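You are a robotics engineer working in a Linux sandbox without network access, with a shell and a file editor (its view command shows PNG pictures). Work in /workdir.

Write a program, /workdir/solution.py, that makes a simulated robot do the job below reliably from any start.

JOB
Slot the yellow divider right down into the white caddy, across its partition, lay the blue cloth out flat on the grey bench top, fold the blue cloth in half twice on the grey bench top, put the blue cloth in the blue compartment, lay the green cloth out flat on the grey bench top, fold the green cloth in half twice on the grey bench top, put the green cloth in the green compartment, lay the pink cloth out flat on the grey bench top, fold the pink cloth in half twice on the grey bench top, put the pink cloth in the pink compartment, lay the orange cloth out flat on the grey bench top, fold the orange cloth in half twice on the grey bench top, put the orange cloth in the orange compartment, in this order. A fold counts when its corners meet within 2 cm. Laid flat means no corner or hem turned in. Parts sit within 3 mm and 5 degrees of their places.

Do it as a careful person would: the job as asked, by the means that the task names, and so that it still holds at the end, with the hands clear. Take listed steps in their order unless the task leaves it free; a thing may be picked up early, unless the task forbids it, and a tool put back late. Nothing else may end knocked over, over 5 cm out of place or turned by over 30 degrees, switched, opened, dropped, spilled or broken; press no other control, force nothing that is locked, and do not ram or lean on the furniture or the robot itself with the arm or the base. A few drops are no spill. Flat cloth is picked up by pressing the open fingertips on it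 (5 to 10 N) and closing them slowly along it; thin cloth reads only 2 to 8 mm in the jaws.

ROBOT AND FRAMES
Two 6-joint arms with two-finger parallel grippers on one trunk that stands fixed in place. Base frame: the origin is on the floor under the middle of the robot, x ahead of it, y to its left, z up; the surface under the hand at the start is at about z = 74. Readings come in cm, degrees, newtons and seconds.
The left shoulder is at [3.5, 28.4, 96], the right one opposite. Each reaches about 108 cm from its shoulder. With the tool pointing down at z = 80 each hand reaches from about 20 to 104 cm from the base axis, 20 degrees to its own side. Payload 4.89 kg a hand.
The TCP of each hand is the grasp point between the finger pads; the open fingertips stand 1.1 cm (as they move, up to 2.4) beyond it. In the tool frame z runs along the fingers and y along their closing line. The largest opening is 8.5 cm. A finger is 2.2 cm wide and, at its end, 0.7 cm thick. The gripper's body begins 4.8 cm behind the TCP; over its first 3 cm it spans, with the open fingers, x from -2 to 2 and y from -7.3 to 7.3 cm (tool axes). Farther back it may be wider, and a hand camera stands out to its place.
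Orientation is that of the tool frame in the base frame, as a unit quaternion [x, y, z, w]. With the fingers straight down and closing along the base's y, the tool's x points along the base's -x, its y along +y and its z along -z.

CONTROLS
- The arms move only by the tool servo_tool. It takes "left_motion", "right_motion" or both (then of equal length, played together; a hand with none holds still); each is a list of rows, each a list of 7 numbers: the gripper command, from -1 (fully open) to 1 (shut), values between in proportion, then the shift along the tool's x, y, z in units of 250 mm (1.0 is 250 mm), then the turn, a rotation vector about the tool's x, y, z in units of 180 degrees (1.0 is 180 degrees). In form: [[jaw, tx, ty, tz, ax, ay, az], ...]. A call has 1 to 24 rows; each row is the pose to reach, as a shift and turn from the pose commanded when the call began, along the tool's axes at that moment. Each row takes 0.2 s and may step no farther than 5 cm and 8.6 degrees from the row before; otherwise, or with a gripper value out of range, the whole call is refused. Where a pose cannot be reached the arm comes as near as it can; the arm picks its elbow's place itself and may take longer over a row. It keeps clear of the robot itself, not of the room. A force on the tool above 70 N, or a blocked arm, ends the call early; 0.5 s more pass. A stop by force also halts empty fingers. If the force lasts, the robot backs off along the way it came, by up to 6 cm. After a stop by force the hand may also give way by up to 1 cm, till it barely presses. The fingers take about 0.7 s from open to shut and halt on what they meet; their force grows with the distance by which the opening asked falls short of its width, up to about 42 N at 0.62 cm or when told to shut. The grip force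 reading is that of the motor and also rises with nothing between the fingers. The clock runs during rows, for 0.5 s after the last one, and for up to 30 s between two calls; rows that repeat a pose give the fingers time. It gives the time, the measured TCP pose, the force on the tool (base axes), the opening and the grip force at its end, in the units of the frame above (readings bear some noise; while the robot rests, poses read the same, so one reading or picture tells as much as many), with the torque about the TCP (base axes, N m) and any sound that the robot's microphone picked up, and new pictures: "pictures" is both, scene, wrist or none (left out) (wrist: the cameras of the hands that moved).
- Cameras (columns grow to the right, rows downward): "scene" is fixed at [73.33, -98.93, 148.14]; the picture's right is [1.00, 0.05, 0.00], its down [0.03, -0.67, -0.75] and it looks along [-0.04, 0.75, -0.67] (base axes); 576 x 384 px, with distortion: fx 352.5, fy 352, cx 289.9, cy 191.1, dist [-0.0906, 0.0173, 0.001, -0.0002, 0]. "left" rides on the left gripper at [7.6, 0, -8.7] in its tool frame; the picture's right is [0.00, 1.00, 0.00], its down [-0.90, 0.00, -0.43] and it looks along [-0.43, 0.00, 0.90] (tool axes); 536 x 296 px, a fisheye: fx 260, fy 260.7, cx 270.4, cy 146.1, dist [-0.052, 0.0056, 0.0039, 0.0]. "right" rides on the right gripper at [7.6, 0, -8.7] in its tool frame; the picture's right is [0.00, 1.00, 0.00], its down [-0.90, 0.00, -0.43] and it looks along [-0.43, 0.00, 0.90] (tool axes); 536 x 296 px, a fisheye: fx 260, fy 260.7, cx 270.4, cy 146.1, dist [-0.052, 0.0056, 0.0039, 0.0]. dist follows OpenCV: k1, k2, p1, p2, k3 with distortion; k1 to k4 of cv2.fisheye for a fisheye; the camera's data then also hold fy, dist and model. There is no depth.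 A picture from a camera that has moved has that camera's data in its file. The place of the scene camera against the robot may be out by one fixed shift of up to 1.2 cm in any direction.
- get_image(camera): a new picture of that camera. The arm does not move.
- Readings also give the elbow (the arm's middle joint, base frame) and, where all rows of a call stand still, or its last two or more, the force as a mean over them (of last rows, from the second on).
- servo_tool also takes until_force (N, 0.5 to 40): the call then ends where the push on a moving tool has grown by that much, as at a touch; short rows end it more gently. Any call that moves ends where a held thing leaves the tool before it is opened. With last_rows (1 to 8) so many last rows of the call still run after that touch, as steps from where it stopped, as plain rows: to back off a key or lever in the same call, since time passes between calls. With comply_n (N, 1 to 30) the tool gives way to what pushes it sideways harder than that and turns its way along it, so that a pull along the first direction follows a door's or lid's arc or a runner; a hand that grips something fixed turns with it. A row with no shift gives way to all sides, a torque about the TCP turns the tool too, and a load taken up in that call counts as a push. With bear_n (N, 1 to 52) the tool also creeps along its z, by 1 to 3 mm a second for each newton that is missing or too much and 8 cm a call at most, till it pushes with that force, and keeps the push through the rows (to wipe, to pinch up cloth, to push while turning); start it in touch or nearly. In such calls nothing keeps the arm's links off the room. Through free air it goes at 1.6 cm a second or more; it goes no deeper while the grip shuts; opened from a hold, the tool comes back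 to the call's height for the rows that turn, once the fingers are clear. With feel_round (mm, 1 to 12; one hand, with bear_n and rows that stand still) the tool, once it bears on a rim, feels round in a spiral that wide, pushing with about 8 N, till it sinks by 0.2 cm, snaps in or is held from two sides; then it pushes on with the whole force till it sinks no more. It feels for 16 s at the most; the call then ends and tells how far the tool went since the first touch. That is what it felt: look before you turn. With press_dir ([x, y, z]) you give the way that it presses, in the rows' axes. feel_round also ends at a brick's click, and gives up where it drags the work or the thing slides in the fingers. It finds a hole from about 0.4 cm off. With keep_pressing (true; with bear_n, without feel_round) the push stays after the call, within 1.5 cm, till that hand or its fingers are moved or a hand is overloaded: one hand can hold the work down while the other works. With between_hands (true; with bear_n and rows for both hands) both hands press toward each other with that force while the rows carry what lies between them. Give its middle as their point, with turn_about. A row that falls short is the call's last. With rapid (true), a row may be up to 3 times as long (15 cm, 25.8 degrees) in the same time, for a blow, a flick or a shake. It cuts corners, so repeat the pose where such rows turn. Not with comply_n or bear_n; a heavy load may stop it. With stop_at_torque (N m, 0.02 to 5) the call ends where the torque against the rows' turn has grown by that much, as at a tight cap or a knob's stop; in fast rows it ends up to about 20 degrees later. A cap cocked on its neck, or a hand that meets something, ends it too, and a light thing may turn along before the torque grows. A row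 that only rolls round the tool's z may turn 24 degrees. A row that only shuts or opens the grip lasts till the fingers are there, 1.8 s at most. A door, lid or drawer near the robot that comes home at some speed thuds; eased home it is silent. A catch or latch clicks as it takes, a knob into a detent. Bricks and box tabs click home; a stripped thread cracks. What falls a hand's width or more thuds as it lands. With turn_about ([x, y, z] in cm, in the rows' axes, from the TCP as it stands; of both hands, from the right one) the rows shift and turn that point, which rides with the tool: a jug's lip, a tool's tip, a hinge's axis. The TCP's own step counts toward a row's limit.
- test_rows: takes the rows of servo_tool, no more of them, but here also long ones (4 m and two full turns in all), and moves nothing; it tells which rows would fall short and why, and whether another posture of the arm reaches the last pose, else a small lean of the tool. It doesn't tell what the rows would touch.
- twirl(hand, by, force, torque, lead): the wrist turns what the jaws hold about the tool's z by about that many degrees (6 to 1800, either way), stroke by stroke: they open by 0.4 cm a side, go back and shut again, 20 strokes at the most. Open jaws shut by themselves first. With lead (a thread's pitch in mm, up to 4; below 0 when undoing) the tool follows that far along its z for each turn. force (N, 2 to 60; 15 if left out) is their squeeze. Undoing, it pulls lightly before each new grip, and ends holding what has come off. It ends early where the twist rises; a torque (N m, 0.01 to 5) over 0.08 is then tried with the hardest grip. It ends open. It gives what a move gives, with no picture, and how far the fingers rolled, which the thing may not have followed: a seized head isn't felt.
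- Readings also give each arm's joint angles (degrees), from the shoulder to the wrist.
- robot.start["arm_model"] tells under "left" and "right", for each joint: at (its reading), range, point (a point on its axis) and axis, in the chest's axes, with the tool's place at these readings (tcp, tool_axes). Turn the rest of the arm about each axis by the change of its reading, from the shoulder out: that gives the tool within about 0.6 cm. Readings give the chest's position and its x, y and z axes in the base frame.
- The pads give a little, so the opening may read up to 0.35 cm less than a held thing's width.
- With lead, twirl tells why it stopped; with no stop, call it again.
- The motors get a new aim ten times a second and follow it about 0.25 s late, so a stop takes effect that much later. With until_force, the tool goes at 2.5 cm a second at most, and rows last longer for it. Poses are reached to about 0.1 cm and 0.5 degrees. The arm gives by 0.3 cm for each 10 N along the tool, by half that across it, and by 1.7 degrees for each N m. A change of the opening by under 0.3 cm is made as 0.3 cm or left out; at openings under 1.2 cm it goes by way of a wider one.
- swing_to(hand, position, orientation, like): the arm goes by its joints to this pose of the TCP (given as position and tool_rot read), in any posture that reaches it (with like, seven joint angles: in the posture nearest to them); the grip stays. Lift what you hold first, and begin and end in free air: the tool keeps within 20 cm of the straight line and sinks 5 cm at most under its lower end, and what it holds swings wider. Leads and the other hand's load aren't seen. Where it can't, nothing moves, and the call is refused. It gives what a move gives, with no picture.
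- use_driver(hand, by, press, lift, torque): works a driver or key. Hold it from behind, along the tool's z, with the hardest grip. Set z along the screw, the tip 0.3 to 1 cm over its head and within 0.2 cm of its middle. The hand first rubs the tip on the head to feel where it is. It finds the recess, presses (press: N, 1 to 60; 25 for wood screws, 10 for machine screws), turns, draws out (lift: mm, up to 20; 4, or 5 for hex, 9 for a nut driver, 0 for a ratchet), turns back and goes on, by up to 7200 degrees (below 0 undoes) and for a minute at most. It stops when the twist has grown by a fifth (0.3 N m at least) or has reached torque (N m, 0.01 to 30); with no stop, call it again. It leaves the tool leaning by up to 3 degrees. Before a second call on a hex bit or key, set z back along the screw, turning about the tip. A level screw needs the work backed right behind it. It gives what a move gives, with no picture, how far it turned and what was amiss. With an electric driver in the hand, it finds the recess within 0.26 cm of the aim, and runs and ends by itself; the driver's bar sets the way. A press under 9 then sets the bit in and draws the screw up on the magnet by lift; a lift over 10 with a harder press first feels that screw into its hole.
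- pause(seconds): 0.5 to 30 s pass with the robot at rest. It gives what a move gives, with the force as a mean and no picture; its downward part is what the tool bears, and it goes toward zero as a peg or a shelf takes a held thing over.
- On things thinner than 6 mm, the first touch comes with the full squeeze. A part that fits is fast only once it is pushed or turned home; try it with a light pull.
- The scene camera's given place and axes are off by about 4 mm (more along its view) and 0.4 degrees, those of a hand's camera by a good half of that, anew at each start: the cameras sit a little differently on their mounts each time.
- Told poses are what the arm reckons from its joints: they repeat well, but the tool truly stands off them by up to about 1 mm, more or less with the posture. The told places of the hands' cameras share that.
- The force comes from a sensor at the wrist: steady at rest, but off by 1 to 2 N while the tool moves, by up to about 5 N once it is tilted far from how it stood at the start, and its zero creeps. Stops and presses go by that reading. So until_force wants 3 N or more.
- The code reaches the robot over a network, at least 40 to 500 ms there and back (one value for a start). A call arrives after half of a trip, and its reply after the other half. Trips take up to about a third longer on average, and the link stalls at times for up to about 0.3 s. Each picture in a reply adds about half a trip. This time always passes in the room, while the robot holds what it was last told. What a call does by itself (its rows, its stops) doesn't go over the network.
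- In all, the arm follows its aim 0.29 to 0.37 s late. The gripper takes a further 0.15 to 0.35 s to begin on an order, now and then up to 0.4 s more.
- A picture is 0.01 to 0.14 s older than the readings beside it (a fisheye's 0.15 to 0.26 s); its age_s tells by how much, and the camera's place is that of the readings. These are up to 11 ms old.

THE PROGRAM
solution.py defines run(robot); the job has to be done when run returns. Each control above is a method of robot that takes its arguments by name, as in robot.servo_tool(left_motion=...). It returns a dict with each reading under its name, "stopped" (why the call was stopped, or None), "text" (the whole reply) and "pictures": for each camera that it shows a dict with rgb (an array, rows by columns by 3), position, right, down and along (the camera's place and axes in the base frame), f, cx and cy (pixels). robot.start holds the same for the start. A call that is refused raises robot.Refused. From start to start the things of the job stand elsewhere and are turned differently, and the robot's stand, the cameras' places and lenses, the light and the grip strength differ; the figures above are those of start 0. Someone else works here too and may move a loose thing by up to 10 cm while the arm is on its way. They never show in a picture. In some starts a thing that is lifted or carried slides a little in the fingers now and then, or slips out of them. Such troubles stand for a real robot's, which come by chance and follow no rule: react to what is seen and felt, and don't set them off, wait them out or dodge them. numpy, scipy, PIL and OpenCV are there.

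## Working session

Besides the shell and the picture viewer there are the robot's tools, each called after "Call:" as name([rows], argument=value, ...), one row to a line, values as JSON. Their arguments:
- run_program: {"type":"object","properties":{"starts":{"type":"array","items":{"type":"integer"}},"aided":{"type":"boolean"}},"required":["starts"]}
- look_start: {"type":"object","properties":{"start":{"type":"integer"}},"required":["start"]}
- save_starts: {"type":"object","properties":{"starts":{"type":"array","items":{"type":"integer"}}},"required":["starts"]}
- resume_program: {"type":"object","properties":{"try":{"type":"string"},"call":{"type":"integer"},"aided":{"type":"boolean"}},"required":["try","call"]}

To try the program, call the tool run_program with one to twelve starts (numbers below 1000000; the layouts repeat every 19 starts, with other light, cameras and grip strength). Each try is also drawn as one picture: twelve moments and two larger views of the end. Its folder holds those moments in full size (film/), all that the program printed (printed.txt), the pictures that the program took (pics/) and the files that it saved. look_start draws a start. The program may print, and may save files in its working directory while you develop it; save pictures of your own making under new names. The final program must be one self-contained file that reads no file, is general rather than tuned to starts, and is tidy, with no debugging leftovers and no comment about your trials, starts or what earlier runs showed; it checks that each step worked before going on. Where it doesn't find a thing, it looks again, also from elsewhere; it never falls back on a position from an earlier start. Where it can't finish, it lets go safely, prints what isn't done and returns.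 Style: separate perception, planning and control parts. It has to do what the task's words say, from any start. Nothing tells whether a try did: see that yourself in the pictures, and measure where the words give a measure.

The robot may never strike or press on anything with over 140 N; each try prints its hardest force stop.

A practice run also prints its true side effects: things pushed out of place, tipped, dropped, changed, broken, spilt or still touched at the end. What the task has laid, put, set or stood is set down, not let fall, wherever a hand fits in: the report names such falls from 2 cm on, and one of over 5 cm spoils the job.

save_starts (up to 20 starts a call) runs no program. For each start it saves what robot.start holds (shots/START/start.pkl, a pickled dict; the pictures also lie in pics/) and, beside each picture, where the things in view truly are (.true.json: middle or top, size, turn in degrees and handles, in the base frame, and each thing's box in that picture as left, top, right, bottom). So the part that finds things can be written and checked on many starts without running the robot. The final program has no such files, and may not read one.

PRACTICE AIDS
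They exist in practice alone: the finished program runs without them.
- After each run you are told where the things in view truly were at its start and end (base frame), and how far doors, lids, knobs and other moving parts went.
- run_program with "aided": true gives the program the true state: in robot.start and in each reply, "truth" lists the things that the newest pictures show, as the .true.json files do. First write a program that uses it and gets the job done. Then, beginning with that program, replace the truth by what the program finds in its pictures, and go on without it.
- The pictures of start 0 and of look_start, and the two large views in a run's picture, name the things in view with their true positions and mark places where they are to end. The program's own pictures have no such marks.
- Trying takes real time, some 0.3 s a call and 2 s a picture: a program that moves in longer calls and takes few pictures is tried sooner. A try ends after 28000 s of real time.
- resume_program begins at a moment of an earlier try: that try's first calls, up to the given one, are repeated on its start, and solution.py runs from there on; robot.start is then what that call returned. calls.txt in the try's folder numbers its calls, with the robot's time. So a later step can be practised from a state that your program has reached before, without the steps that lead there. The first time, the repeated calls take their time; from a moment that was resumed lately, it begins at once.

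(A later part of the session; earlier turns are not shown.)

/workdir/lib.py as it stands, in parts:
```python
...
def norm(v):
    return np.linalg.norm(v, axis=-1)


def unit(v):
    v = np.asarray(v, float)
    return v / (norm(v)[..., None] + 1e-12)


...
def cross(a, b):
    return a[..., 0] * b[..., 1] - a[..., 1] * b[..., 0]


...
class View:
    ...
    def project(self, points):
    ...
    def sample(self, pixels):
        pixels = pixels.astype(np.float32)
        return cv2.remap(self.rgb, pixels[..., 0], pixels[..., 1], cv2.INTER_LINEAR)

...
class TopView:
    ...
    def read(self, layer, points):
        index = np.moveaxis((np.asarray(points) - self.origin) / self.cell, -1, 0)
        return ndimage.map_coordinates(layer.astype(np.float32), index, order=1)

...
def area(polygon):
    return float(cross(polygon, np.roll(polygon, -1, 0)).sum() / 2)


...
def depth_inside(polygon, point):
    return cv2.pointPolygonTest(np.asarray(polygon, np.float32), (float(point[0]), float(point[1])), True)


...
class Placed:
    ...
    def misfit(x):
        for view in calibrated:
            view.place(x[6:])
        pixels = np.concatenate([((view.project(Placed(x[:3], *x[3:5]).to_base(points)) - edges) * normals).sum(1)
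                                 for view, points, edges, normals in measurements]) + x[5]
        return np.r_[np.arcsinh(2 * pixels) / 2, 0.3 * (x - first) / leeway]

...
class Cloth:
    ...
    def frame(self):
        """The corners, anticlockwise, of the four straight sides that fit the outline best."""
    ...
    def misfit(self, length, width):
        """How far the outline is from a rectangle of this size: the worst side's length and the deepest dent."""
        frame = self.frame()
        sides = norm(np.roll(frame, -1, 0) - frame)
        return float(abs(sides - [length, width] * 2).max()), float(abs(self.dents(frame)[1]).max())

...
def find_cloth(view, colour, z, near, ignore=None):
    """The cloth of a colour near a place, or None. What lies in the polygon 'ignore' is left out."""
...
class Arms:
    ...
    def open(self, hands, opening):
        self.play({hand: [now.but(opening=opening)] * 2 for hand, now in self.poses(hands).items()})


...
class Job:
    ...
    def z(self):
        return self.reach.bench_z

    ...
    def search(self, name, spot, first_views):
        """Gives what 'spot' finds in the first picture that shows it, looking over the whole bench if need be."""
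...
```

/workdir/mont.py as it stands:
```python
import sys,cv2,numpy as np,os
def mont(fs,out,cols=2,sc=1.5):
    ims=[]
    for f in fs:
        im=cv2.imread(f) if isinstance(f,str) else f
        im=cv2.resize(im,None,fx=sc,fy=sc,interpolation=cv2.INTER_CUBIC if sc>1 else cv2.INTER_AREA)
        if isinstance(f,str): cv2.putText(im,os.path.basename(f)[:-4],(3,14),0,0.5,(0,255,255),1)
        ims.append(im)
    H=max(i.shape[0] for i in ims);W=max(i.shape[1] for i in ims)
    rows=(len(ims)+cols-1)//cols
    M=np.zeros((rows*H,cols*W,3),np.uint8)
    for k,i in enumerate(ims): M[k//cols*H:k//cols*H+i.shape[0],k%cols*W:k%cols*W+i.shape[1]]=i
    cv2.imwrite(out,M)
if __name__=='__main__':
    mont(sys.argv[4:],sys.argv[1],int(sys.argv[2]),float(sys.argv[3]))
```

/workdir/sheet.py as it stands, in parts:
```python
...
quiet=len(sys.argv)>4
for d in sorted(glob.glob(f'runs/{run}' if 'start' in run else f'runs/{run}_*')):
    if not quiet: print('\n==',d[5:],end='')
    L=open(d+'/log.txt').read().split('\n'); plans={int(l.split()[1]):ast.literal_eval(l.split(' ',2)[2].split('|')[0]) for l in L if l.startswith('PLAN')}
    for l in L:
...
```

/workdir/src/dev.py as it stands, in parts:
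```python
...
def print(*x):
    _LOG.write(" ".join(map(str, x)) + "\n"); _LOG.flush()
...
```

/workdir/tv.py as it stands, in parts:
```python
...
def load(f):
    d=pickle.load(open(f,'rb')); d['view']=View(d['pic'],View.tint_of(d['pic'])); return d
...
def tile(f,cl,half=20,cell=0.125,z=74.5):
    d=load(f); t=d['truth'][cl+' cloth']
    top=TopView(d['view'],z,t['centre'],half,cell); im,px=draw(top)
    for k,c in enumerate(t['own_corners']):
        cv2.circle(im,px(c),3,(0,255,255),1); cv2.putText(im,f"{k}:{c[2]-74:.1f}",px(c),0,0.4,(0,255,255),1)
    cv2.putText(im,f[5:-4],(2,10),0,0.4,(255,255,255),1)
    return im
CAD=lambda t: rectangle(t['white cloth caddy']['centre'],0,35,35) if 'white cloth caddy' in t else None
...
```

View /workdir/v/a.png

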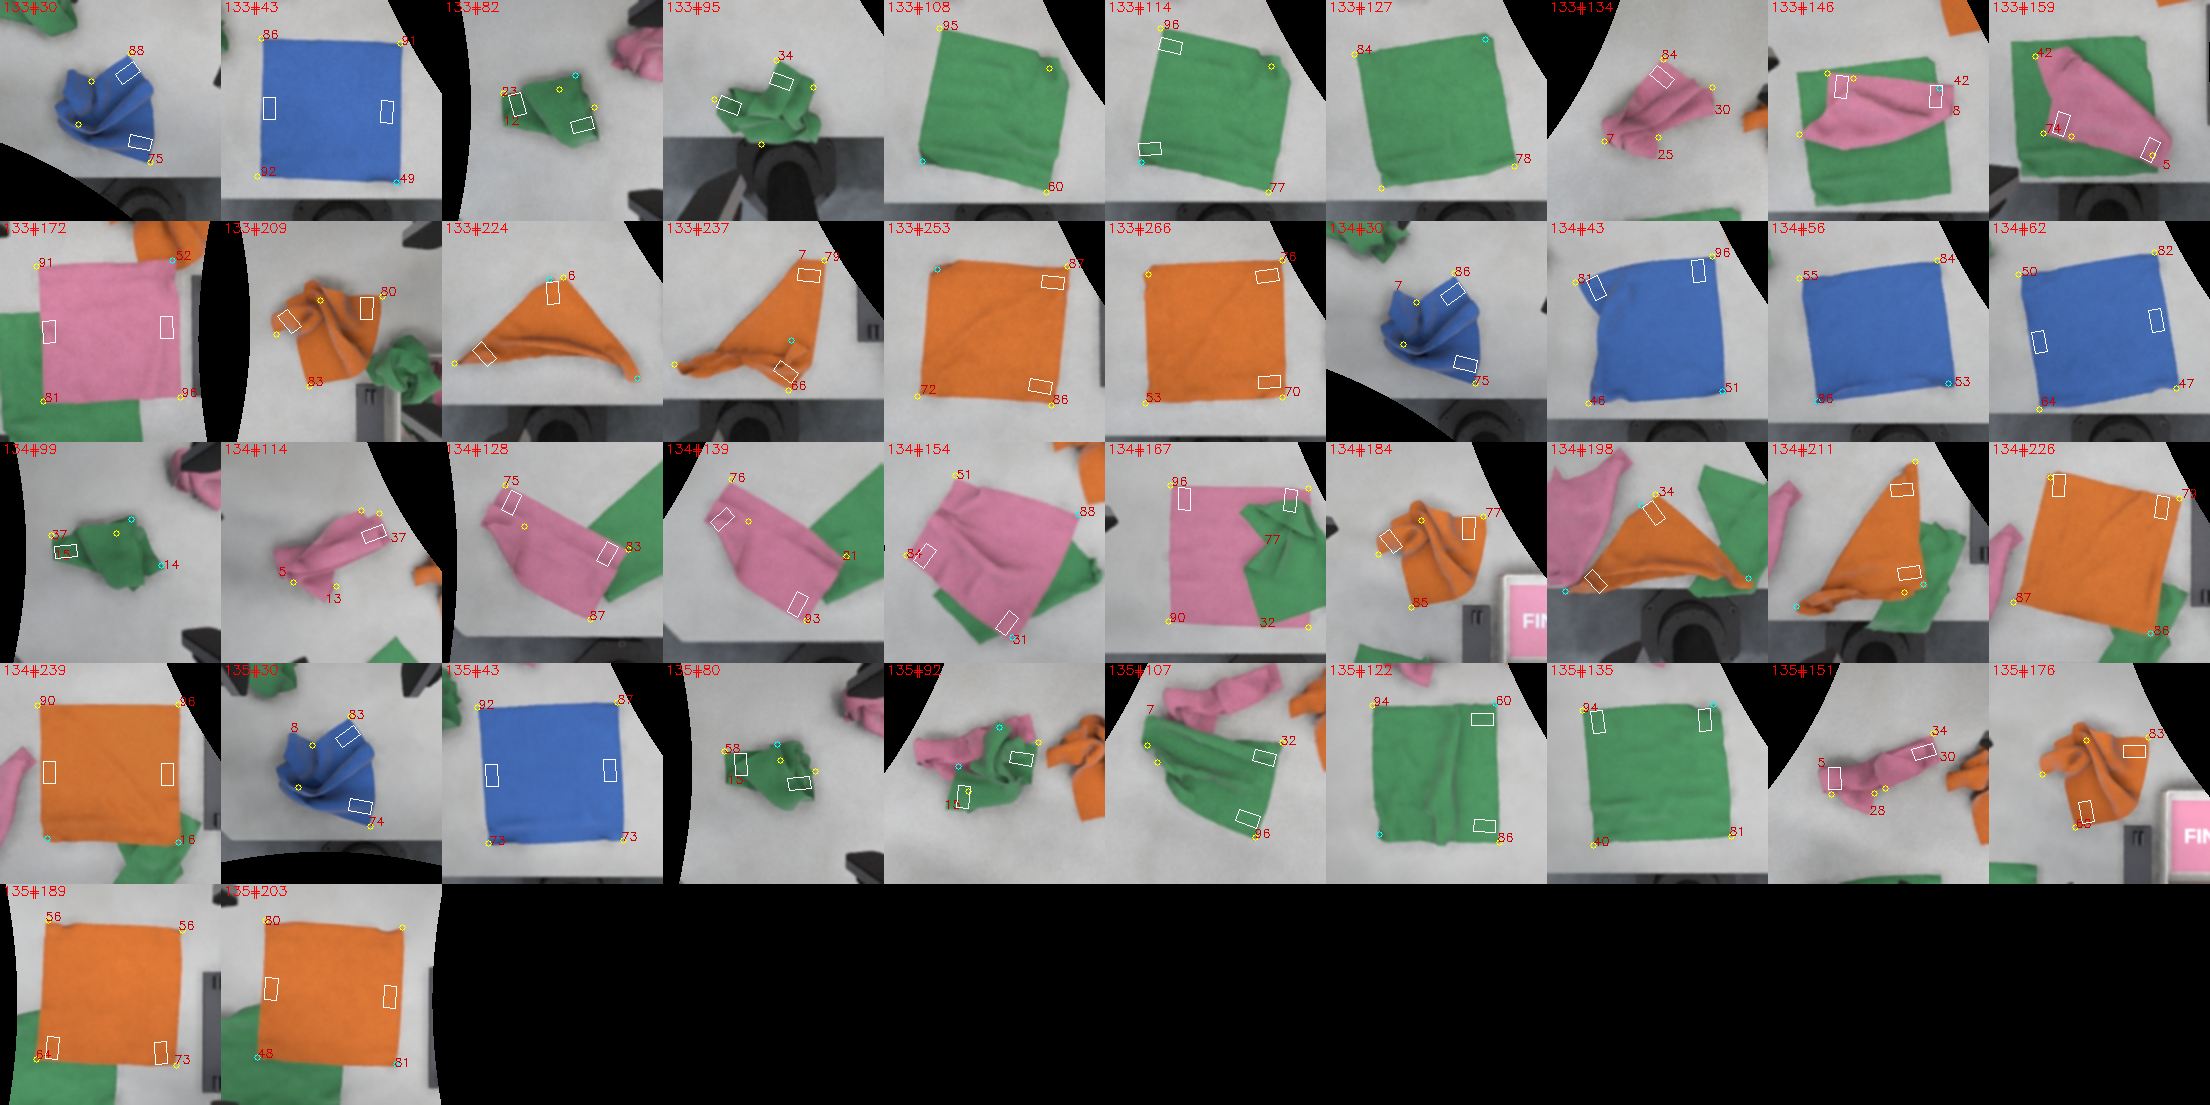

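```bash
cd /workdir
grep -h 'stow>travel' runs/015_*/log.txt | cut -c1-150; for d in 134 135 137 146; do grep -B3 'fell short of' runs/015_start$d/log.txt | cut -c1-420 | tail -3; done
cat > peek.py <<'E'
import sys,re
from tv import *
run=sys.argv[1]; th=sys.argv[2]; T=[]
for d in sorted(glob.glob(f'runs/{run}' if 'start' in run else f'runs/{run}_*')):
    L=open(d+'/log.txt').read().split('\n'); last=[]
    for l in L:
        m=re.match(r'  #(\d+) \S*(fold|peek) (left|right)',l)
        if m: last.append(int(m[1]))
        if l.startswith('SEE'):
            _,n,cl,t=l.split()[:4]
            if t==th and last:
                for k in last+[int(n)]:
                    x=load(f'{d}/v{k:04d}.pkl'); tr=x['truth'][cl+' cloth']; v=x['view']; c=np.array(tr['centre'])
                    a=unit(c-v.position); r=unit(np.cross(a,[0,0,1] if k!=int(n) else [1,0,0])); dn=np.cross(a,r); half=10 if th>'0.5' else 16
                    g=np.linspace(-half,half,220); pts=c+g[None,:,None]*r+g[30:190,None,None]*dn
                    im=np.clip(v.sample(v.project(pts))[...,::-1]*200,0,255).astype(np.uint8).copy()
                    for p in tr['own_corners']:
                        q=p-v.position; q=q*norm(c-v.position)/(q@a); cv2.circle(im,(int(110+q@r*110/half),int(80+q@dn*110/half)),2,(0,255,255),1)
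                    cv2.putText(im,f"{d.split('start')[1]}#{k}",(2,11),0,0.45,(0,0,255),1); T.append(im)
            last=[]
mont(T,'v/a.png',9,1)
E
python3 peek.py 015 0.7
```

```text
  #72 471s t=182.6 put_away>stow>travel>follow | r [54.23, 7.74, 84.92] F[1.2, 1.5, 0.3] w4.83 g0.1
  #73 479s t=187.0 put_away>stow>travel>follow | r [55.81, 6.95, 77.17] F[0.1, 0.72, 0.17] w0.84 g29.2
  #200 1410s t=547.6 put_away>stow>travel>follow | r [56.26, -2.81, 84.78] F[1.1, 1.5, 0.0] w4.83 g0.1
  #201 1417s t=551.7 put_away>stow>travel>follow | r [57.84, -3.45, 77.18] F[0.26, 1.12, 1.06] w0.27 g29.9
  #90 626s t=255.5 put_away>stow>travel>follow | r [53.68, 9.24, 84.86] F[0.2, 0.7, -0.5] w4.59 g0.1
  #91 644s t=264.7 put_away>stow>travel>follow | r [55.37, 8.49, 77.13] F[-1.08, 0.54, 0.95] w0.36 g7.9
  #264 2201s t=787.1 put_away>stow>travel>follow | r [55.76, 4.28, 84.9] F[0.2, 0.7, -0.3] w4.73 g0.0
  #265 2226s t=796.7 put_away>stow>travel>follow | r [57.31, 3.48, 77.14] F[-0.46, 0.9, 0.67] w0.28 g32.8
  #71 497s t=179.1 put_away>stow>travel>follow | r [51.85, 6.95, 77.14] F[0.1, 0.99, -0.26] w0.37 g8.6
  #233 1600s t=582.7 put_away>stow>travel>follow | r [57.76, 0.22, 84.81] F[0.6, 1.3, -0.8] w4.62 g0.0
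  #234 1627s t=592.8 put_away>stow>travel>follow | r [59.4, -0.47, 77.32] F[0.88, 0.39, 2.58] w0.31 g38.9
  #79 524s t=191.6 put_away>stow>travel>follow | r [47.36, 6.98, 77.21] F[0.86, -3.19, -1.22] w0.84 g30.1
  #72 480s t=183.8 put_away>stow>travel>follow | r [56.82, 2.96, 77.24] F[-2.61, 0.89, 0.99] w0.8 g39.5
  #217 1616s t=572.3 put_away>stow>travel>follow | r [52.24, -5.67, 84.95] F[-1.4, 0.4, 0.8] w4.64 g0.0
  #218 1628s t=576.9 put_away>stow>travel>follow | r [53.83, -6.47, 77.32] F[-0.99, 1.02, 4.23] w0.28 g44.1
  #269 2020s t=699.8 put_away>stow>travel>follow | r [53.74, -5.68, 84.84] F[-1.2, 1.6, 0.3] w4.8 g0.0
  #270 2072s t=713.3 put_away>stow>travel>follow | r [55.35, -6.59, 77.22] F[-2.49, 1.75, 1.31] w0.32 g18.0
  #68 451s t=173.8 put_away>stow>travel>follow | r [56.22, 3.79, 84.85] F[0.7, -0.8, 0.2] w4.6 g0.0
  #69 464s t=179.0 put_away>stow>travel>follow | r [57.81, 2.89, 77.16] F[1.14, -0.08, -1.1] w0.93 g24.2
  #109 773s t=317.0 lay_flat>spread>stroke>follow | l [61.51, -0.34, 75.48] F[-0.3, 1.8, 7.3] w8.57 g0.5
  #110 778s t=321.5 look_down>look_from>travel>follow | l [46.03, 50.31, 102.94] F[-0.87, 0.45, -0.25] w8.51 g0.0 | r [61.52, 2.8, 111.42] F[1.13, 0.35, -0.03] w8.51 g0.0
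VAR TROUBLE a hand fell short of its goal
W [0.44, 0.31]
  #85 623s t=217.5 put_away>lay_flat>spread>follow | l [76.58, 17.23, 100.41] F[-4.2, -34.7, -0.8] w0.44 g38.5 | r [76.64, 4.8, 100.65] F[3.9, 35.2, 0.1] w0.31 g39.0
VAR TROUBLE a hand fell short of its goal
  #227 1813s t=594.5 lay_flat>spread>lay>follow | l [62.9, 32.01, 78.08] F[-2.9, -0.2, 2.7] w1.52 g0.1 | r [63.01, 11.91, 77.9] F[-0.1, 3.6, -1.2] w1.52 g0.1
  #228 1817s t=595.5 spread>stroke>travel>follow | l [62.87, 32.02, 83.29] F[-3.1, -0.4, 2.6] w1.52 g0.1 | r [62.84, 11.82, 81.61] F[-0.4, 3.2, -1.3] w1.52 g0.1
VAR TROUBLE a hand fell short of its goal
  #87 595s t=232.6 lay_flat>spread>stroke>follow | l [64.06, -1.29, 75.5] F[0.2, 1.5, 7.8] w8.55 g0.4
  #88 600s t=236.8 look_down>look_from>travel>follow | l [45.7, 50.21, 102.95] F[-0.46, 0.59, 0.06] w8.53 g0.1 | r [64.01, -3.22, 111.42] F[-0.14, -0.71, 0.91] w8.53 g0.1
VAR TROUBLE a hand fell short of its goalTraceback (most recent call last):
  File "/workdir/peek.py", line 21, in <module>
    mont(T,'v/a.png',9,1)
    ~~~~^^^^^^^^^^^^^^^^^
  File "/workdir/mont.py", line 9, in mont
    H=max(i.shape[0] for i in ims);W=max(i.shape[1] for i in ims)
ValueError: max() iterable argument is empty
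```

View /workdir/v/a.png

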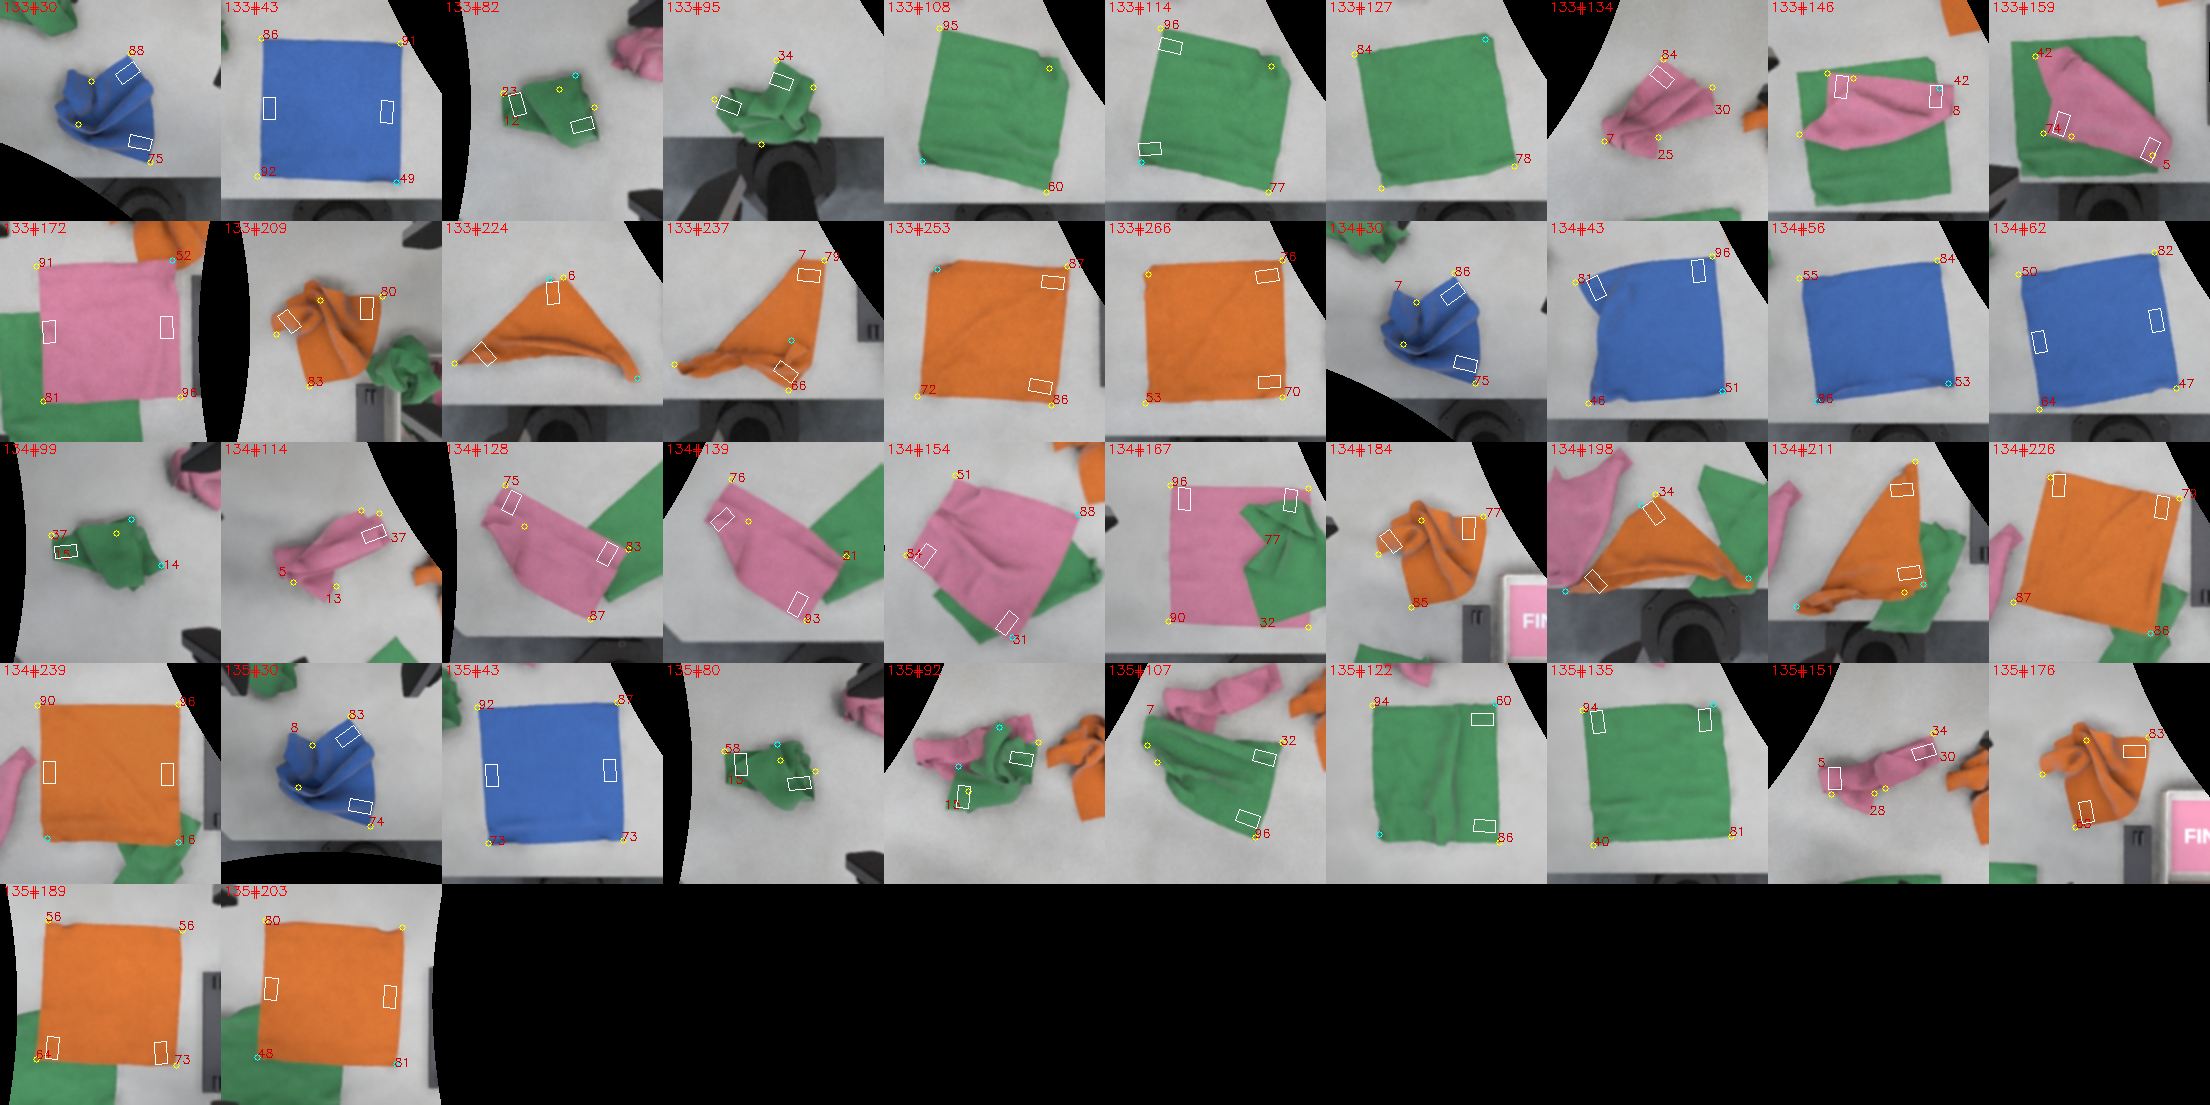

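```bash
cd /workdir && sed -n '/#64 /,/#80 /p' runs/015_start133/log.txt | cut -c1-200; sed -i 's/(fold|peek) (left|right)/(fold|peek)>look (left|right)/' peek.py; python3 peek.py 015 0.7 && cp v/a.png v/b.png
```

```text
  #64 453s t=168.7 put_away>fold>fold>lay>open | l [57.01, 11.84, 77.32] F[-1.3, -1.1, 1.2] w2.4 g0.0 | r [57.05, 2.2, 77.26] F[0.89, 1.37, 1.46] w2.43 g0.0
  #65 457s t=170.0 fold>fold>lay>follow | l [56.68, 11.77, 80.86] F[-0.6, -1.1, -0.1] w2.4 g0.1 | r [56.73, 2.18, 80.94] F[1.2, 0.8, -0.3] w2.43 g0.0
  #66 459s t=171.9 put_away>fold | l [48.76, 13.98, 79.91] F[-0.5, 1.6, 1.6] w2.4 g0.2 | r [48.72, 0.08, 79.85] F[0.8, 1.1, 0.2] w2.43 g0.2
  #67 put_away>fold>look left
  #68 put_away>fold>look right
  #69 465s t=176.1 look_down>look_from>travel>follow | l [45.92, 49.99, 103.99] F[-1.69, 0.42, 0.56] w8.48 g0.0 | r [61.52, 12.25, 93.59] F[-1.21, -0.67, 0.46] w8.48 g0.1
  #70 put_away>see_cloth>see_cloth>look_down>look_from>look right
SEE 70 blue 0.7 | t176 [12.5 12.6 12.9 12.6] 0.4 | T [0.8 0.6 1.4 0.8 1.3 0.8] [0.1 0.1 0.1 0.4] 0.26 top1.8
  #71 test 8 every row is in reach
  #72 471s t=182.6 put_away>stow>travel>follow | r [54.23, 7.74, 84.92] F[1.2, 1.5, 0.3] w4.83 g0.1
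  #73 479s t=187.0 put_away>stow>travel>follow | r [55.81, 6.95, 77.17] F[0.1, 0.72, 0.17] w0.84 g29.2
  #74 498s t=192.7 put_away>stow>follow | r [68.09, -33.25, 91.95] F[-0.1, 0.5, -0.2] w0.27 g29.8
  #75 502s t=193.7 put_away>stow>follow | r [68.03, -33.25, 89.47] F[0.2, 0.6, 0.4] w0.27 g30.0
  #76 516s t=196.7 put_away>stow>lay>follow | r [51.52, -33.42, 78.18] F[0.9, 0.6, 5.7] w0.27 g30.2
  #77 525s t=199.4 put_away>stow>lay>open | r [51.52, -33.43, 78.27] F[0.27, 0.31, 0.99] w2.4 g0.1
  #78 528s t=200.6 put_away>stow>lay>follow | r [51.11, -33.32, 81.18] F[0.4, 0.2, -0.3] w2.4 g0.0
  #79 530s t=202.7 look_down>look_from>travel>follow | r [55.49, -38.65, 93.66] F[0.87, 1.29, 0.52] w8.53 g0.1
  #80 put_away>look_down>look_from>look right
```

View /workdir/v/b.png

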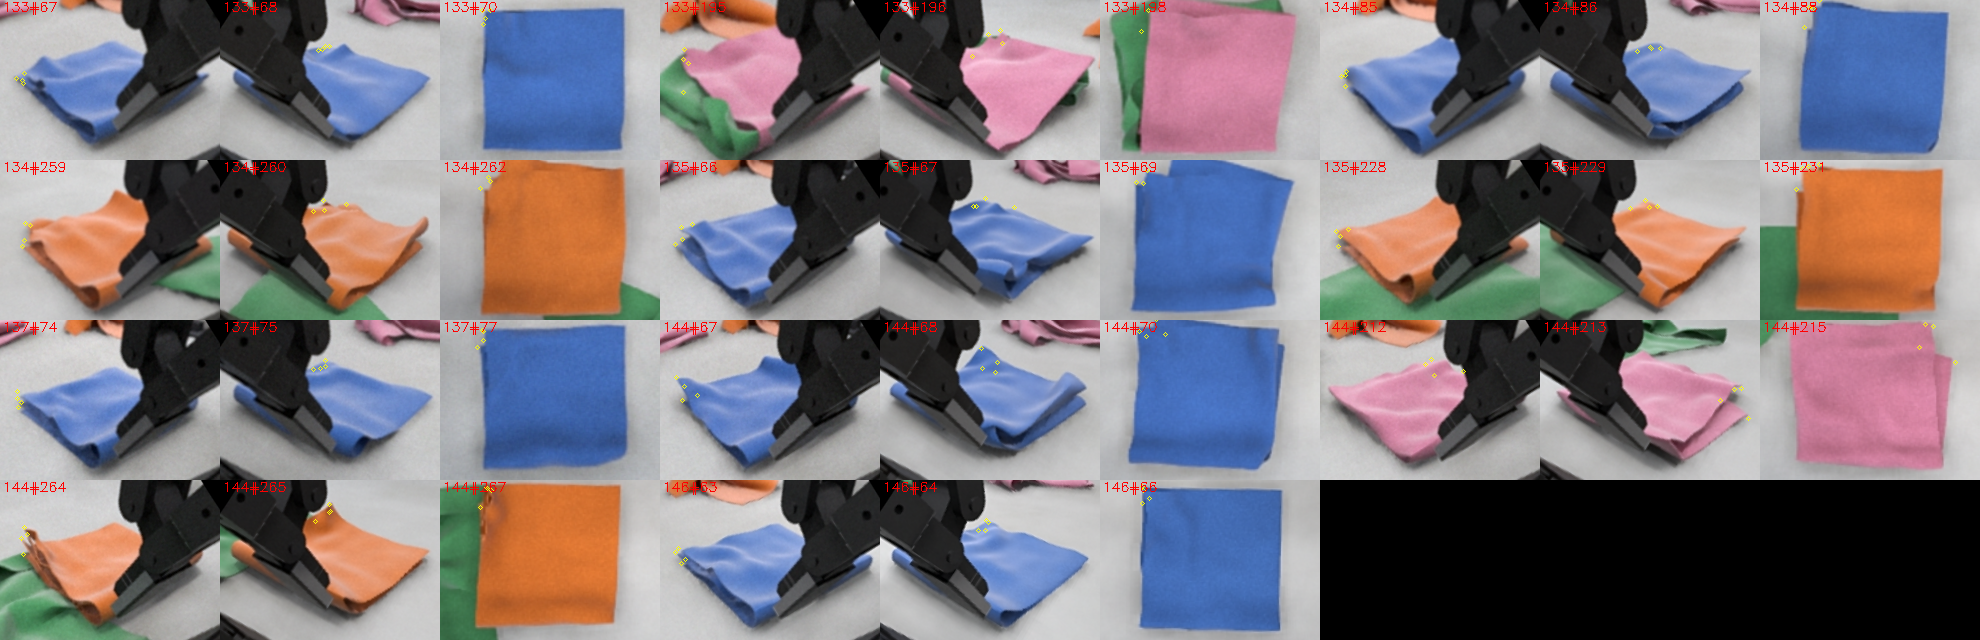

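```bash
cd /workdir
grep -h 'stow>travel' runs/014_*/log.txt | cut -c1-150
cat > t7.py <<'E'
from tv import *
import re
rows=[]
for d in sorted(glob.glob('runs/01[45]_*')):
    for l in open(d+'/log.txt'):
        if l.startswith('SEE') and ' 0.15 ' in l and '| T' in l:
            _,n,cl,th=l.split()[:4]; x=load(f'{d}/v{int(n):04d}.pkl'); t=x['truth'][cl+' cloth']
            c=find_cloth(x['view'],cl,74.15,t['centre'],CAD(x['truth']))
            if c.opened<0.9: continue
            C=np.array(t['own_corners']); z=C[:,0]+1j*C[:,1]; z-=z.mean(); s=1 if area(C[:,:2])>0 else -1
            side=norm(np.roll(C[:,:2],-1,0)-C[:,:2]); dg=norm(C[:2,:2]-C[2:,:2])
            fr=c.frame(); D=[np.ptp(c.outline@unit(fr[k+2]-fr[k])) for k in (0,1)]
            rows.append((round(dg.min(),1),round(side.min(),1),round(C[:,2].max()-74,1),d[-3:]+'#'+n,round(min(D),1),round(max(-depth_inside(c.outline,p) for p in fr),2),round(c.misfit(25.5,25.5)[1],2),round(norm(np.roll(fr,-1,0)-fr).min(),1),round(c.opened,3)))
print('diag side z | id | seen diag, corner dent, any dent, side, opened')
for r in sorted(rows): print(*r)
E
python3 t7.py
```

```text
  #73 380s t=180.2 put_away>stow>travel>follow | r [50.75, 8.38, 84.86] F[-0.4, 1.0, -0.6] w4.84 g0.0
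  #74 392s t=185.3 put_away>stow>travel>follow | r [52.38, 7.4, 77.3] F[1.93, 0.8, 3.02] w0.33 g25.5
  #69 411s t=184.7 put_away>stow>travel>follow | r [54.34, 10.49, 77.27] F[0.32, -0.56, 0.17] w0.6 g4.4
  #66 413s t=193.8 put_away>stow>travel>follow | r [56.22, 4.32, 84.9] F[0.8, 0.7, 0.2] w4.64 g0.1
  #67 453s t=203.3 put_away>stow>travel>follow | r [57.86, 3.44, 77.08] F[1.05, 0.23, 0.64] w0.6 g2.4
diag side z | id | seen diag, corner dent, any dent, side, opened
28.7 20.2 1.6 123#61 31.6 2.58 2.58 24.7 0.938
29.4 21.3 2.2 133#114 31.3 2.46 2.46 24.1 0.915
30.6 19.4 3.4 137#258 33.2 2.6 2.6 25.0 0.932
32.2 23.3 3.4 133#253 32.6 1.98 1.98 24.3 0.939
33.1 23.5 0.6 133#266 33.7 1.29 1.29 24.9 0.96
33.1 23.6 1.3 133#127 33.2 1.08 1.08 24.6 0.948
33.2 22.7 0.9 146#199 33.3 2.22 2.22 24.3 0.934
33.3 23.1 0.3 146#133 33.6 1.13 1.13 23.9 0.921
33.4 23.5 2.2 137#202 33.6 0.87 1.63 23.8 0.904
33.6 22.7 0.9 146#195 34.1 1.51 1.51 24.2 0.944
33.6 23.8 0.9 135#135 33.1 1.18 1.18 24.1 0.927
33.7 22.5 0.9 144#176 33.3 0.74 0.74 23.3 0.935
33.7 23.7 1.6 134#226 34.5 0.94 0.94 24.5 0.956
33.7 23.7 2.9 144#240 34.2 0.79 0.91 25.2 0.972
33.8 23.5 3.4 137#252 34.0 0.98 0.98 24.8 0.948
34.1 23.8 1.2 134#239 34.0 0.77 0.77 24.6 0.964
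34.9 24.6 0.4 135#43 34.2 0.54 0.54 24.8 0.956
34.9 24.6 1.5 133#172 34.6 0.51 0.51 24.7 0.956
35.0 24.0 1.1 144#43 34.7 1.09 1.09 25.2 0.968
35.0 24.2 0.7 146#43 34.3 0.47 0.47 24.6 0.95
35.0 24.5 0.9 121#44 34.4 0.48 0.48 25.0 0.973
35.0 24.5 1.1 144#47 34.6 0.71 0.71 25.1 0.972
35.1 24.4 0.6 144#189 34.4 0.6 0.6 24.8 0.969
35.2 24.5 0.3 135#189 34.4 0.96 0.96 24.9 0.965
35.3 24.8 0.5 134#62 34.6 0.88 0.88 25.0 0.97
35.3 24.9 0.6 137#51 34.6 0.49 0.49 24.9 0.97
35.4 24.8 1.0 135#203 34.8 0.68 0.68 25.1 0.973
35.4 24.9 0.4 120#45 35.0 0.77 0.77 25.3 0.988
35.4 25.1 1.2 133#43 34.5 0.42 0.42 24.9 0.974
35.5 24.9 0.5 119#51 34.6 0.48 0.48 24.7 0.959
```

```bash
cd /workdir && sed -n '66,68p' runs/014_start121/calls.txt | cut -c1-1800; sed -n '/#57 /,/#64 /p' runs/014_start121/log.txt | cut -c1-190;  sed -n '/#30 /,/#44 /p' runs/015_start133/log.txt | cut -c1-70
```

```text
66 193.8 s servo_tool
67 203.3 s servo_tool
68 209.2 s servo_tool
  #57 337s t=170.0 put_away>fold>pinch>pinch>shut | l [60.66, 8.17, 76.82] F[-1.25, 0.04, 7.26] w0.48 g6.3 | r [65.68, -0.26, 76.8] F[1.09, 1.03, 7.77] w0.52 g5.2
  #58 346s t=172.1 put_away>fold>pinch>pinch | l [60.66, 8.2, 79.4] F[0.0, 0.6, 0.5] w0.48 g5.9 | r [65.59, -0.28, 79.43] F[0.0, 0.6, -0.8] w0.52 g5.6
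W [0.48, 0.52]
  #59 362s t=175.4 put_away>fold>follow | l [77.26, 8.52, 89.08] F[-0.1, -0.5, 1.0] w0.48 g5.9 | r [77.28, -1.51, 89.21] F[0.2, 1.8, -0.2] w0.52 g4.9
  #60 382s t=179.2 put_away>fold>lay>follow | l [59.07, 8.55, 77.46] F[0.3, -0.2, 1.2] w0.48 g5.6 | r [59.01, -1.5, 77.53] F[1.2, 1.8, 3.1] w0.48 g22.1
  #61 391s t=181.1 put_away>fold>lay>open | l [58.98, 8.58, 77.46] F[0.44, 0.25, 0.95] w2.36 g0.0 | r [59.0, -1.6, 77.4] F[0.48, 1.27, 0.99] w2.36 g0.0
  #62 395s t=182.7 put_away>fold>lay>follow | l [58.76, 8.56, 80.88] F[0.0, 0.7, 0.2] w2.36 g0.0 | r [58.71, -1.51, 80.85] F[0.5, 0.8, -0.5] w2.36 g0.1
  #63 401s t=186.5 look_down>look_from>travel>follow | l [46.05, 50.07, 103.76] F[-0.05, 0.76, 0.56] w8.52 g0.2 | r [63.58, 8.78, 93.7] F[0.62, -0.86, 0.64] w8.52 g0.0
  #64 put_away>see_cloth>see_cloth>look_down>look_from>look right
  #30 lay_flat>see_cloth>see_cloth>look_down>look_from>look right
SEE 30 blue 0.15 | t68 0.36
  #31 test 8 every row is in reach
PLAN 30 [('l', 61.4, 15.3, -145.2, 18.0), ('r', 48.7, 13.1, -11.2, 18.
  #32 119s t=74.9 pinch>pinch>travel>follow | l [61.91, 15.66, 76.63] 
  #33 157s t=83.3 put_away>lay_flat>pinch>pinch>shut | l [61.92, 15.72
  #34 168s t=85.7 put_away>lay_flat>pinch>pinch | l [61.91, 15.7, 79.4
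W [0.24, 0.19]
  #35 193s t=89.9 put_away>lay_flat>spread>follow | l [80.27, 13.51, 1
  #36 213s t=93.8 lay_flat>spread>stretch>stretch | l [80.28, 16.04, 1
SPAN 19.0
  #37 234s t=97.8 lay_flat>spread>lay>follow | l [51.17, 15.66, 76.35]
  #38 241s t=99.6 put_away>lay_flat>spread>lay>open | l [51.19, 15.64,
  #39 246s t=100.8 lay_flat>spread>lay>follow | l [47.62, 15.56, 78.06
  #40 251s t=104.1 spread>stroke>travel>follow | l [56.66, 15.48, 76.6
  #41 265s t=107.3 lay_flat>spread>stroke>follow | l [52.52, 15.45, 75
  #42 271s t=111.0 look_down>look_from>travel>follow | l [46.14, 50.0,
  #43 lay_flat>see_cloth>see_cloth>look_down>look_from>look right
SEE 43 blue 0.15 | t111 [25.3 25.  25.1 25.5] 0.4 | T [25.3 25.2 25.2 
  #44 test 7 every row is in reach
```

```bash
cd /workdir && python3 - <<'E'
import re,glob
for d in sorted(glob.glob('runs/01[45]_*')):
    out=[]
    for l in open(d+'/log.txt'):
        if re.search(r'fold>(pinch>pinch>shut|follow|lay>follow)|stow>follow|stow>lay>follow',l) and ' w2.' not in l:
            t=float(re.search(r't=([\d.]+)',l)[1]); out.append(f"({t-tp:.1f}s "+' '.join(f"{a}/{float(b):.0f}" for a,b in re.findall(r' w([\d.]+) g([\d.]+)',l))+')')
        m=re.search(r' t=([\d.]+)',l)
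        if m: tp=float(m[1])
        if l.startswith('SEE') and out: print(d[-3:],l.split()[2:4],*out,l.split('| T')[1].split(']')[0]); out=[]
E
```

```text
119 ['blue', '0.4'] (8.0s 0.23/26 0.64/4) (3.5s 0.23/26 0.23/26) (2.8s 0.23/25 0.23/26)  [25.5 2.3 25.6 2.8 25.9 25.4
119 ['blue', '0.7'] (8.5s 0.56/4 1.04/24) (3.4s 0.36/26 1.0/24) (2.7s 0.4/26 1.0/24)  [1.6 2.4 1.7 3.6 3.9 2.6
119 ['blue', '1.0'] (5.6s 0.33/25) (0.9s 0.33/26) (2.8s 0.33/26)  [2.2 1.1 1.0 2.4 3.2 0.8
120 ['blue', '0.4'] (3.0s 0.23/25 0.23/25) (3.4s 0.23/25 0.23/25) (3.0s 0.23/24 0.23/25)  [25.2 4.7 25.1 0.3 25.4 24.9
120 ['blue', '0.7'] (9.6s 0.44/3 0.85/24) (3.0s 0.44/2 0.4/25) (3.0s 0.44/4 0.4/25)  [1.9 1.5 1.3 0.3 1.5 1.6
120 ['blue', '1.0'] (5.2s 0.56/3) (2.9s 0.56/3)  [1.5 0.6 1.3 0.2 1.5 1.4
121 ['blue', '0.4'] (8.9s 0.24/22 0.48/3) (3.7s 0.24/22 0.24/22) (3.0s 0.24/22 0.24/22)  [25.3 0.3 25.4 0.4 25.5 25.1
121 ['blue', '0.7'] (10.6s 0.48/6 0.52/5) (3.3s 0.48/6 0.52/5) (3.8s 0.48/6 0.48/22)  [1.2 0.7 0.4 0.2 0.5 1.1
121 ['blue', '1.0'] (5.9s 0.4/22) (3.1s 0.4/22)  [0.9 0.5 0.6 0.2 0.8 0.7
133 ['blue', '0.4'] (8.7s 0.32/5 0.24/30) (3.7s 0.27/4 0.24/30) (3.4s 0.27/4 0.24/30)  [25.5 0.3 25.2 0.4 25.7 25.0
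133 ['blue', '0.7'] (8.5s 0.51/8 0.41/7) (3.0s 0.49/7 0.35/6) (3.1s 0.51/8 0.43/7)  [0.8 0.6 1.4 0.8 1.3 0.8
133 ['blue', '1.0'] (5.7s 0.27/30) (1.0s 0.27/30) (3.0s 0.27/30)  [2.5 0.3 2.2 1.2 2.8 1.9
133 ['pink', '0.4'] (13.0s 0.49/4 0.24/7) (3.4s 0.27/29 0.24/7) (3.3s 0.27/30 0.24/7)  [25.5 0.5 24.9 0.7 25.6 24.8
133 ['pink', '0.7'] (10.0s 0.43/30 0.49/7) (2.8s 0.43/30 0.43/6) (3.0s 0.43/30 0.49/6)  [0.2 3.6 1.9 1.5 3.4 1.7
133 ['pink', '1.0'] (5.4s 0.27/30) (3.0s 0.27/30)  [1.6 4.4 7.8 3.1 5.9 4.5
134 ['blue', '0.4'] (8.5s 0.36/4 0.25/33) (4.0s 0.25/33 0.25/33) (3.5s 0.25/33 0.25/33)  [25.2 0.8 25.2 0.4 25.5 24.9
134 ['blue', '0.7'] (8.9s 0.45/7 0.76/12) (3.3s 0.45/6 0.31/33) (3.2s 0.45/6 0.31/33)  [1.9 3.0 1.1 0.3 1.2 1.9
134 ['blue', '1.0'] (5.7s 0.36/7) (3.2s 0.39/8)  [0.5 2.0 2.1 0.4 1.8 0.3
134 ['orange', '0.4'] (4.7s 0.25/33 0.25/33) (3.9s 0.25/33 0.2/33) (3.0s 0.2/33 0.2/32)  [24.2 1.8 25.7 0.2 25.9 23.9
134 ['orange', '0.7'] (9.3s 0.39/7 0.31/32) (3.1s 0.39/6 0.31/33) (3.2s 0.45/7 0.31/33)  [1.3 3.2 2.7 1.3 4.0 0.9
134 ['orange', '1.0'] (5.8s 0.25/33) (2.1s 0.25/33) (3.2s 0.25/32)  [0.8 3.4 2.9 0.5 3.4 0.8
135 ['blue', '0.4'] (8.4s 0.2/39 0.2/39) (3.1s 0.2/39 0.2/39) (2.8s 0.2/39 0.2/39)  [25.7 1.1 25.2 2.1 26.8 24.1
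135 ['blue', '0.7'] (10.4s 0.51/25 0.51/5) (2.8s 0.37/39 0.31/39) (3.0s 0.37/38 0.31/39)  [4.5 0.7 1.5 3.4 4.9 1.1
135 ['blue', '1.0'] (5.6s 0.37/8) (0.9s 0.37/8) (3.0s 0.37/9)  [4.3 0.8 1.0 3.0 4.0 1.4
135 ['orange', '0.4'] (3.9s 0.2/39 0.2/39) (3.3s 0.2/39 0.2/39) (2.9s 0.2/38 0.2/39)  [25.3 0.8 25.3 0.5 25.8 24.8
135 ['orange', '0.7'] (9.9s 0.48/8 0.37/39) (3.0s 0.41/5 0.37/39) (2.9s 0.44/6 0.37/39)  [1.9 0.5 1.0 3.1 2.4 1.5
135 ['orange', '1.0'] (5.6s 0.27/39) (1.7s 0.27/39) (3.0s 0.27/39)  [2.2 0.6 0.4 3.0 2.8 0.8
137 ['blue', '0.4'] (13.7s 0.2/34 0.24/35) (3.5s 0.2/34 0.2/35) (3.2s 0.2/34 0.2/34)  [25.5 0.8 25.0 0.5 25.4 25.1
137 ['blue', '0.7'] (9.0s 0.44/35 0.56/7) (2.8s 0.44/35 0.28/35) (2.9s 0.44/35 0.32/35)  [0.8 0.9 1.6 0.1 1.6 0.7
137 ['blue', '1.0'] (5.5s 0.8/28) (0.8s 0.8/28) (2.9s 0.8/28)  [2.1 0.6 2.6 0.3 2.6 2.2
144 ['blue', '0.4'] (8.8s 0.24/9 0.2/43) (3.3s 0.24/8 0.2/44) (2.8s 0.24/8 0.2/44)  [25.5 1.1 24.9 1.8 26.4 24.2
144 ['blue', '0.7'] (9.2s 0.84/44 0.4/7) (2.8s 0.84/43 0.4/7) (2.9s 0.84/43 0.4/7)  [1.5 1.7 0.2 1.9 1.8 1.9
144 ['blue', '1.0'] (5.6s 0.76/38) (1.0s 0.76/39) (2.9s 0.76/38)  [14.6 13.7 1.3 6.0 4.7 14.0
144 ['pink', '0.4'] (4.3s 0.2/44 0.2/44) (3.6s 0.2/44 0.2/44) (2.7s 0.2/44 0.2/44)  [0.9 25.0 3.5 25.5 24.2 26.3
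144 ['pink', '0.7'] (7.9s 0.4/8 0.32/44) (2.8s 0.36/6 0.32/44) (2.9s 0.36/7 0.32/44)  [0.7 3.8 3.5 2.0 4.4 2.1
144 ['pink', '1.0'] (5.5s 0.28/44) (1.0s 0.28/43) (3.0s 0.28/44)  [1.8 2.5 3.6 0.7 4.1 1.1
144 ['orange', '0.4'] (3.8s 0.2/44 0.2/44) (3.4s 0.2/44 0.2/44) (3.3s 0.2/44 0.2/44)  [24.9 0.4 24.1 2.1 24.9 24.2
144 ['orange', '0.7'] (8.0s 1.0/38 0.4/9) (2.9s 0.44/12 0.4/8) (3.0s 0.44/13 0.44/10)  [0.6 0.2 1.6 1.7 0.4 1.8
144 ['orange', '1.0'] (5.6s 0.32/17) (2.0s 0.32/17) (3.0s 0.32/18)  [2.3 0.5 0.4 2.3 1.9 0.2
146 ['blue', '0.4'] (8.6s 0.47/3 0.4/4) (3.7s 0.2/24 0.25/24) (3.2s 0.2/24 0.25/24)  [25.5 0.6 25.2 0.6 25.8 25.0
146 ['blue', '0.7'] (8.0s 0.55/4 0.53/5) (2.8s 0.53/3 0.53/6) (3.0s 0.6/5 0.53/6)  [1.1 0.8 1.0 0.5 1.5 0.6
146 ['blue', '1.0'] (5.2s 0.88/24) (3.0s 0.8/22)  [11.2 8.9 1.1 11.1 10.0 9.1
```

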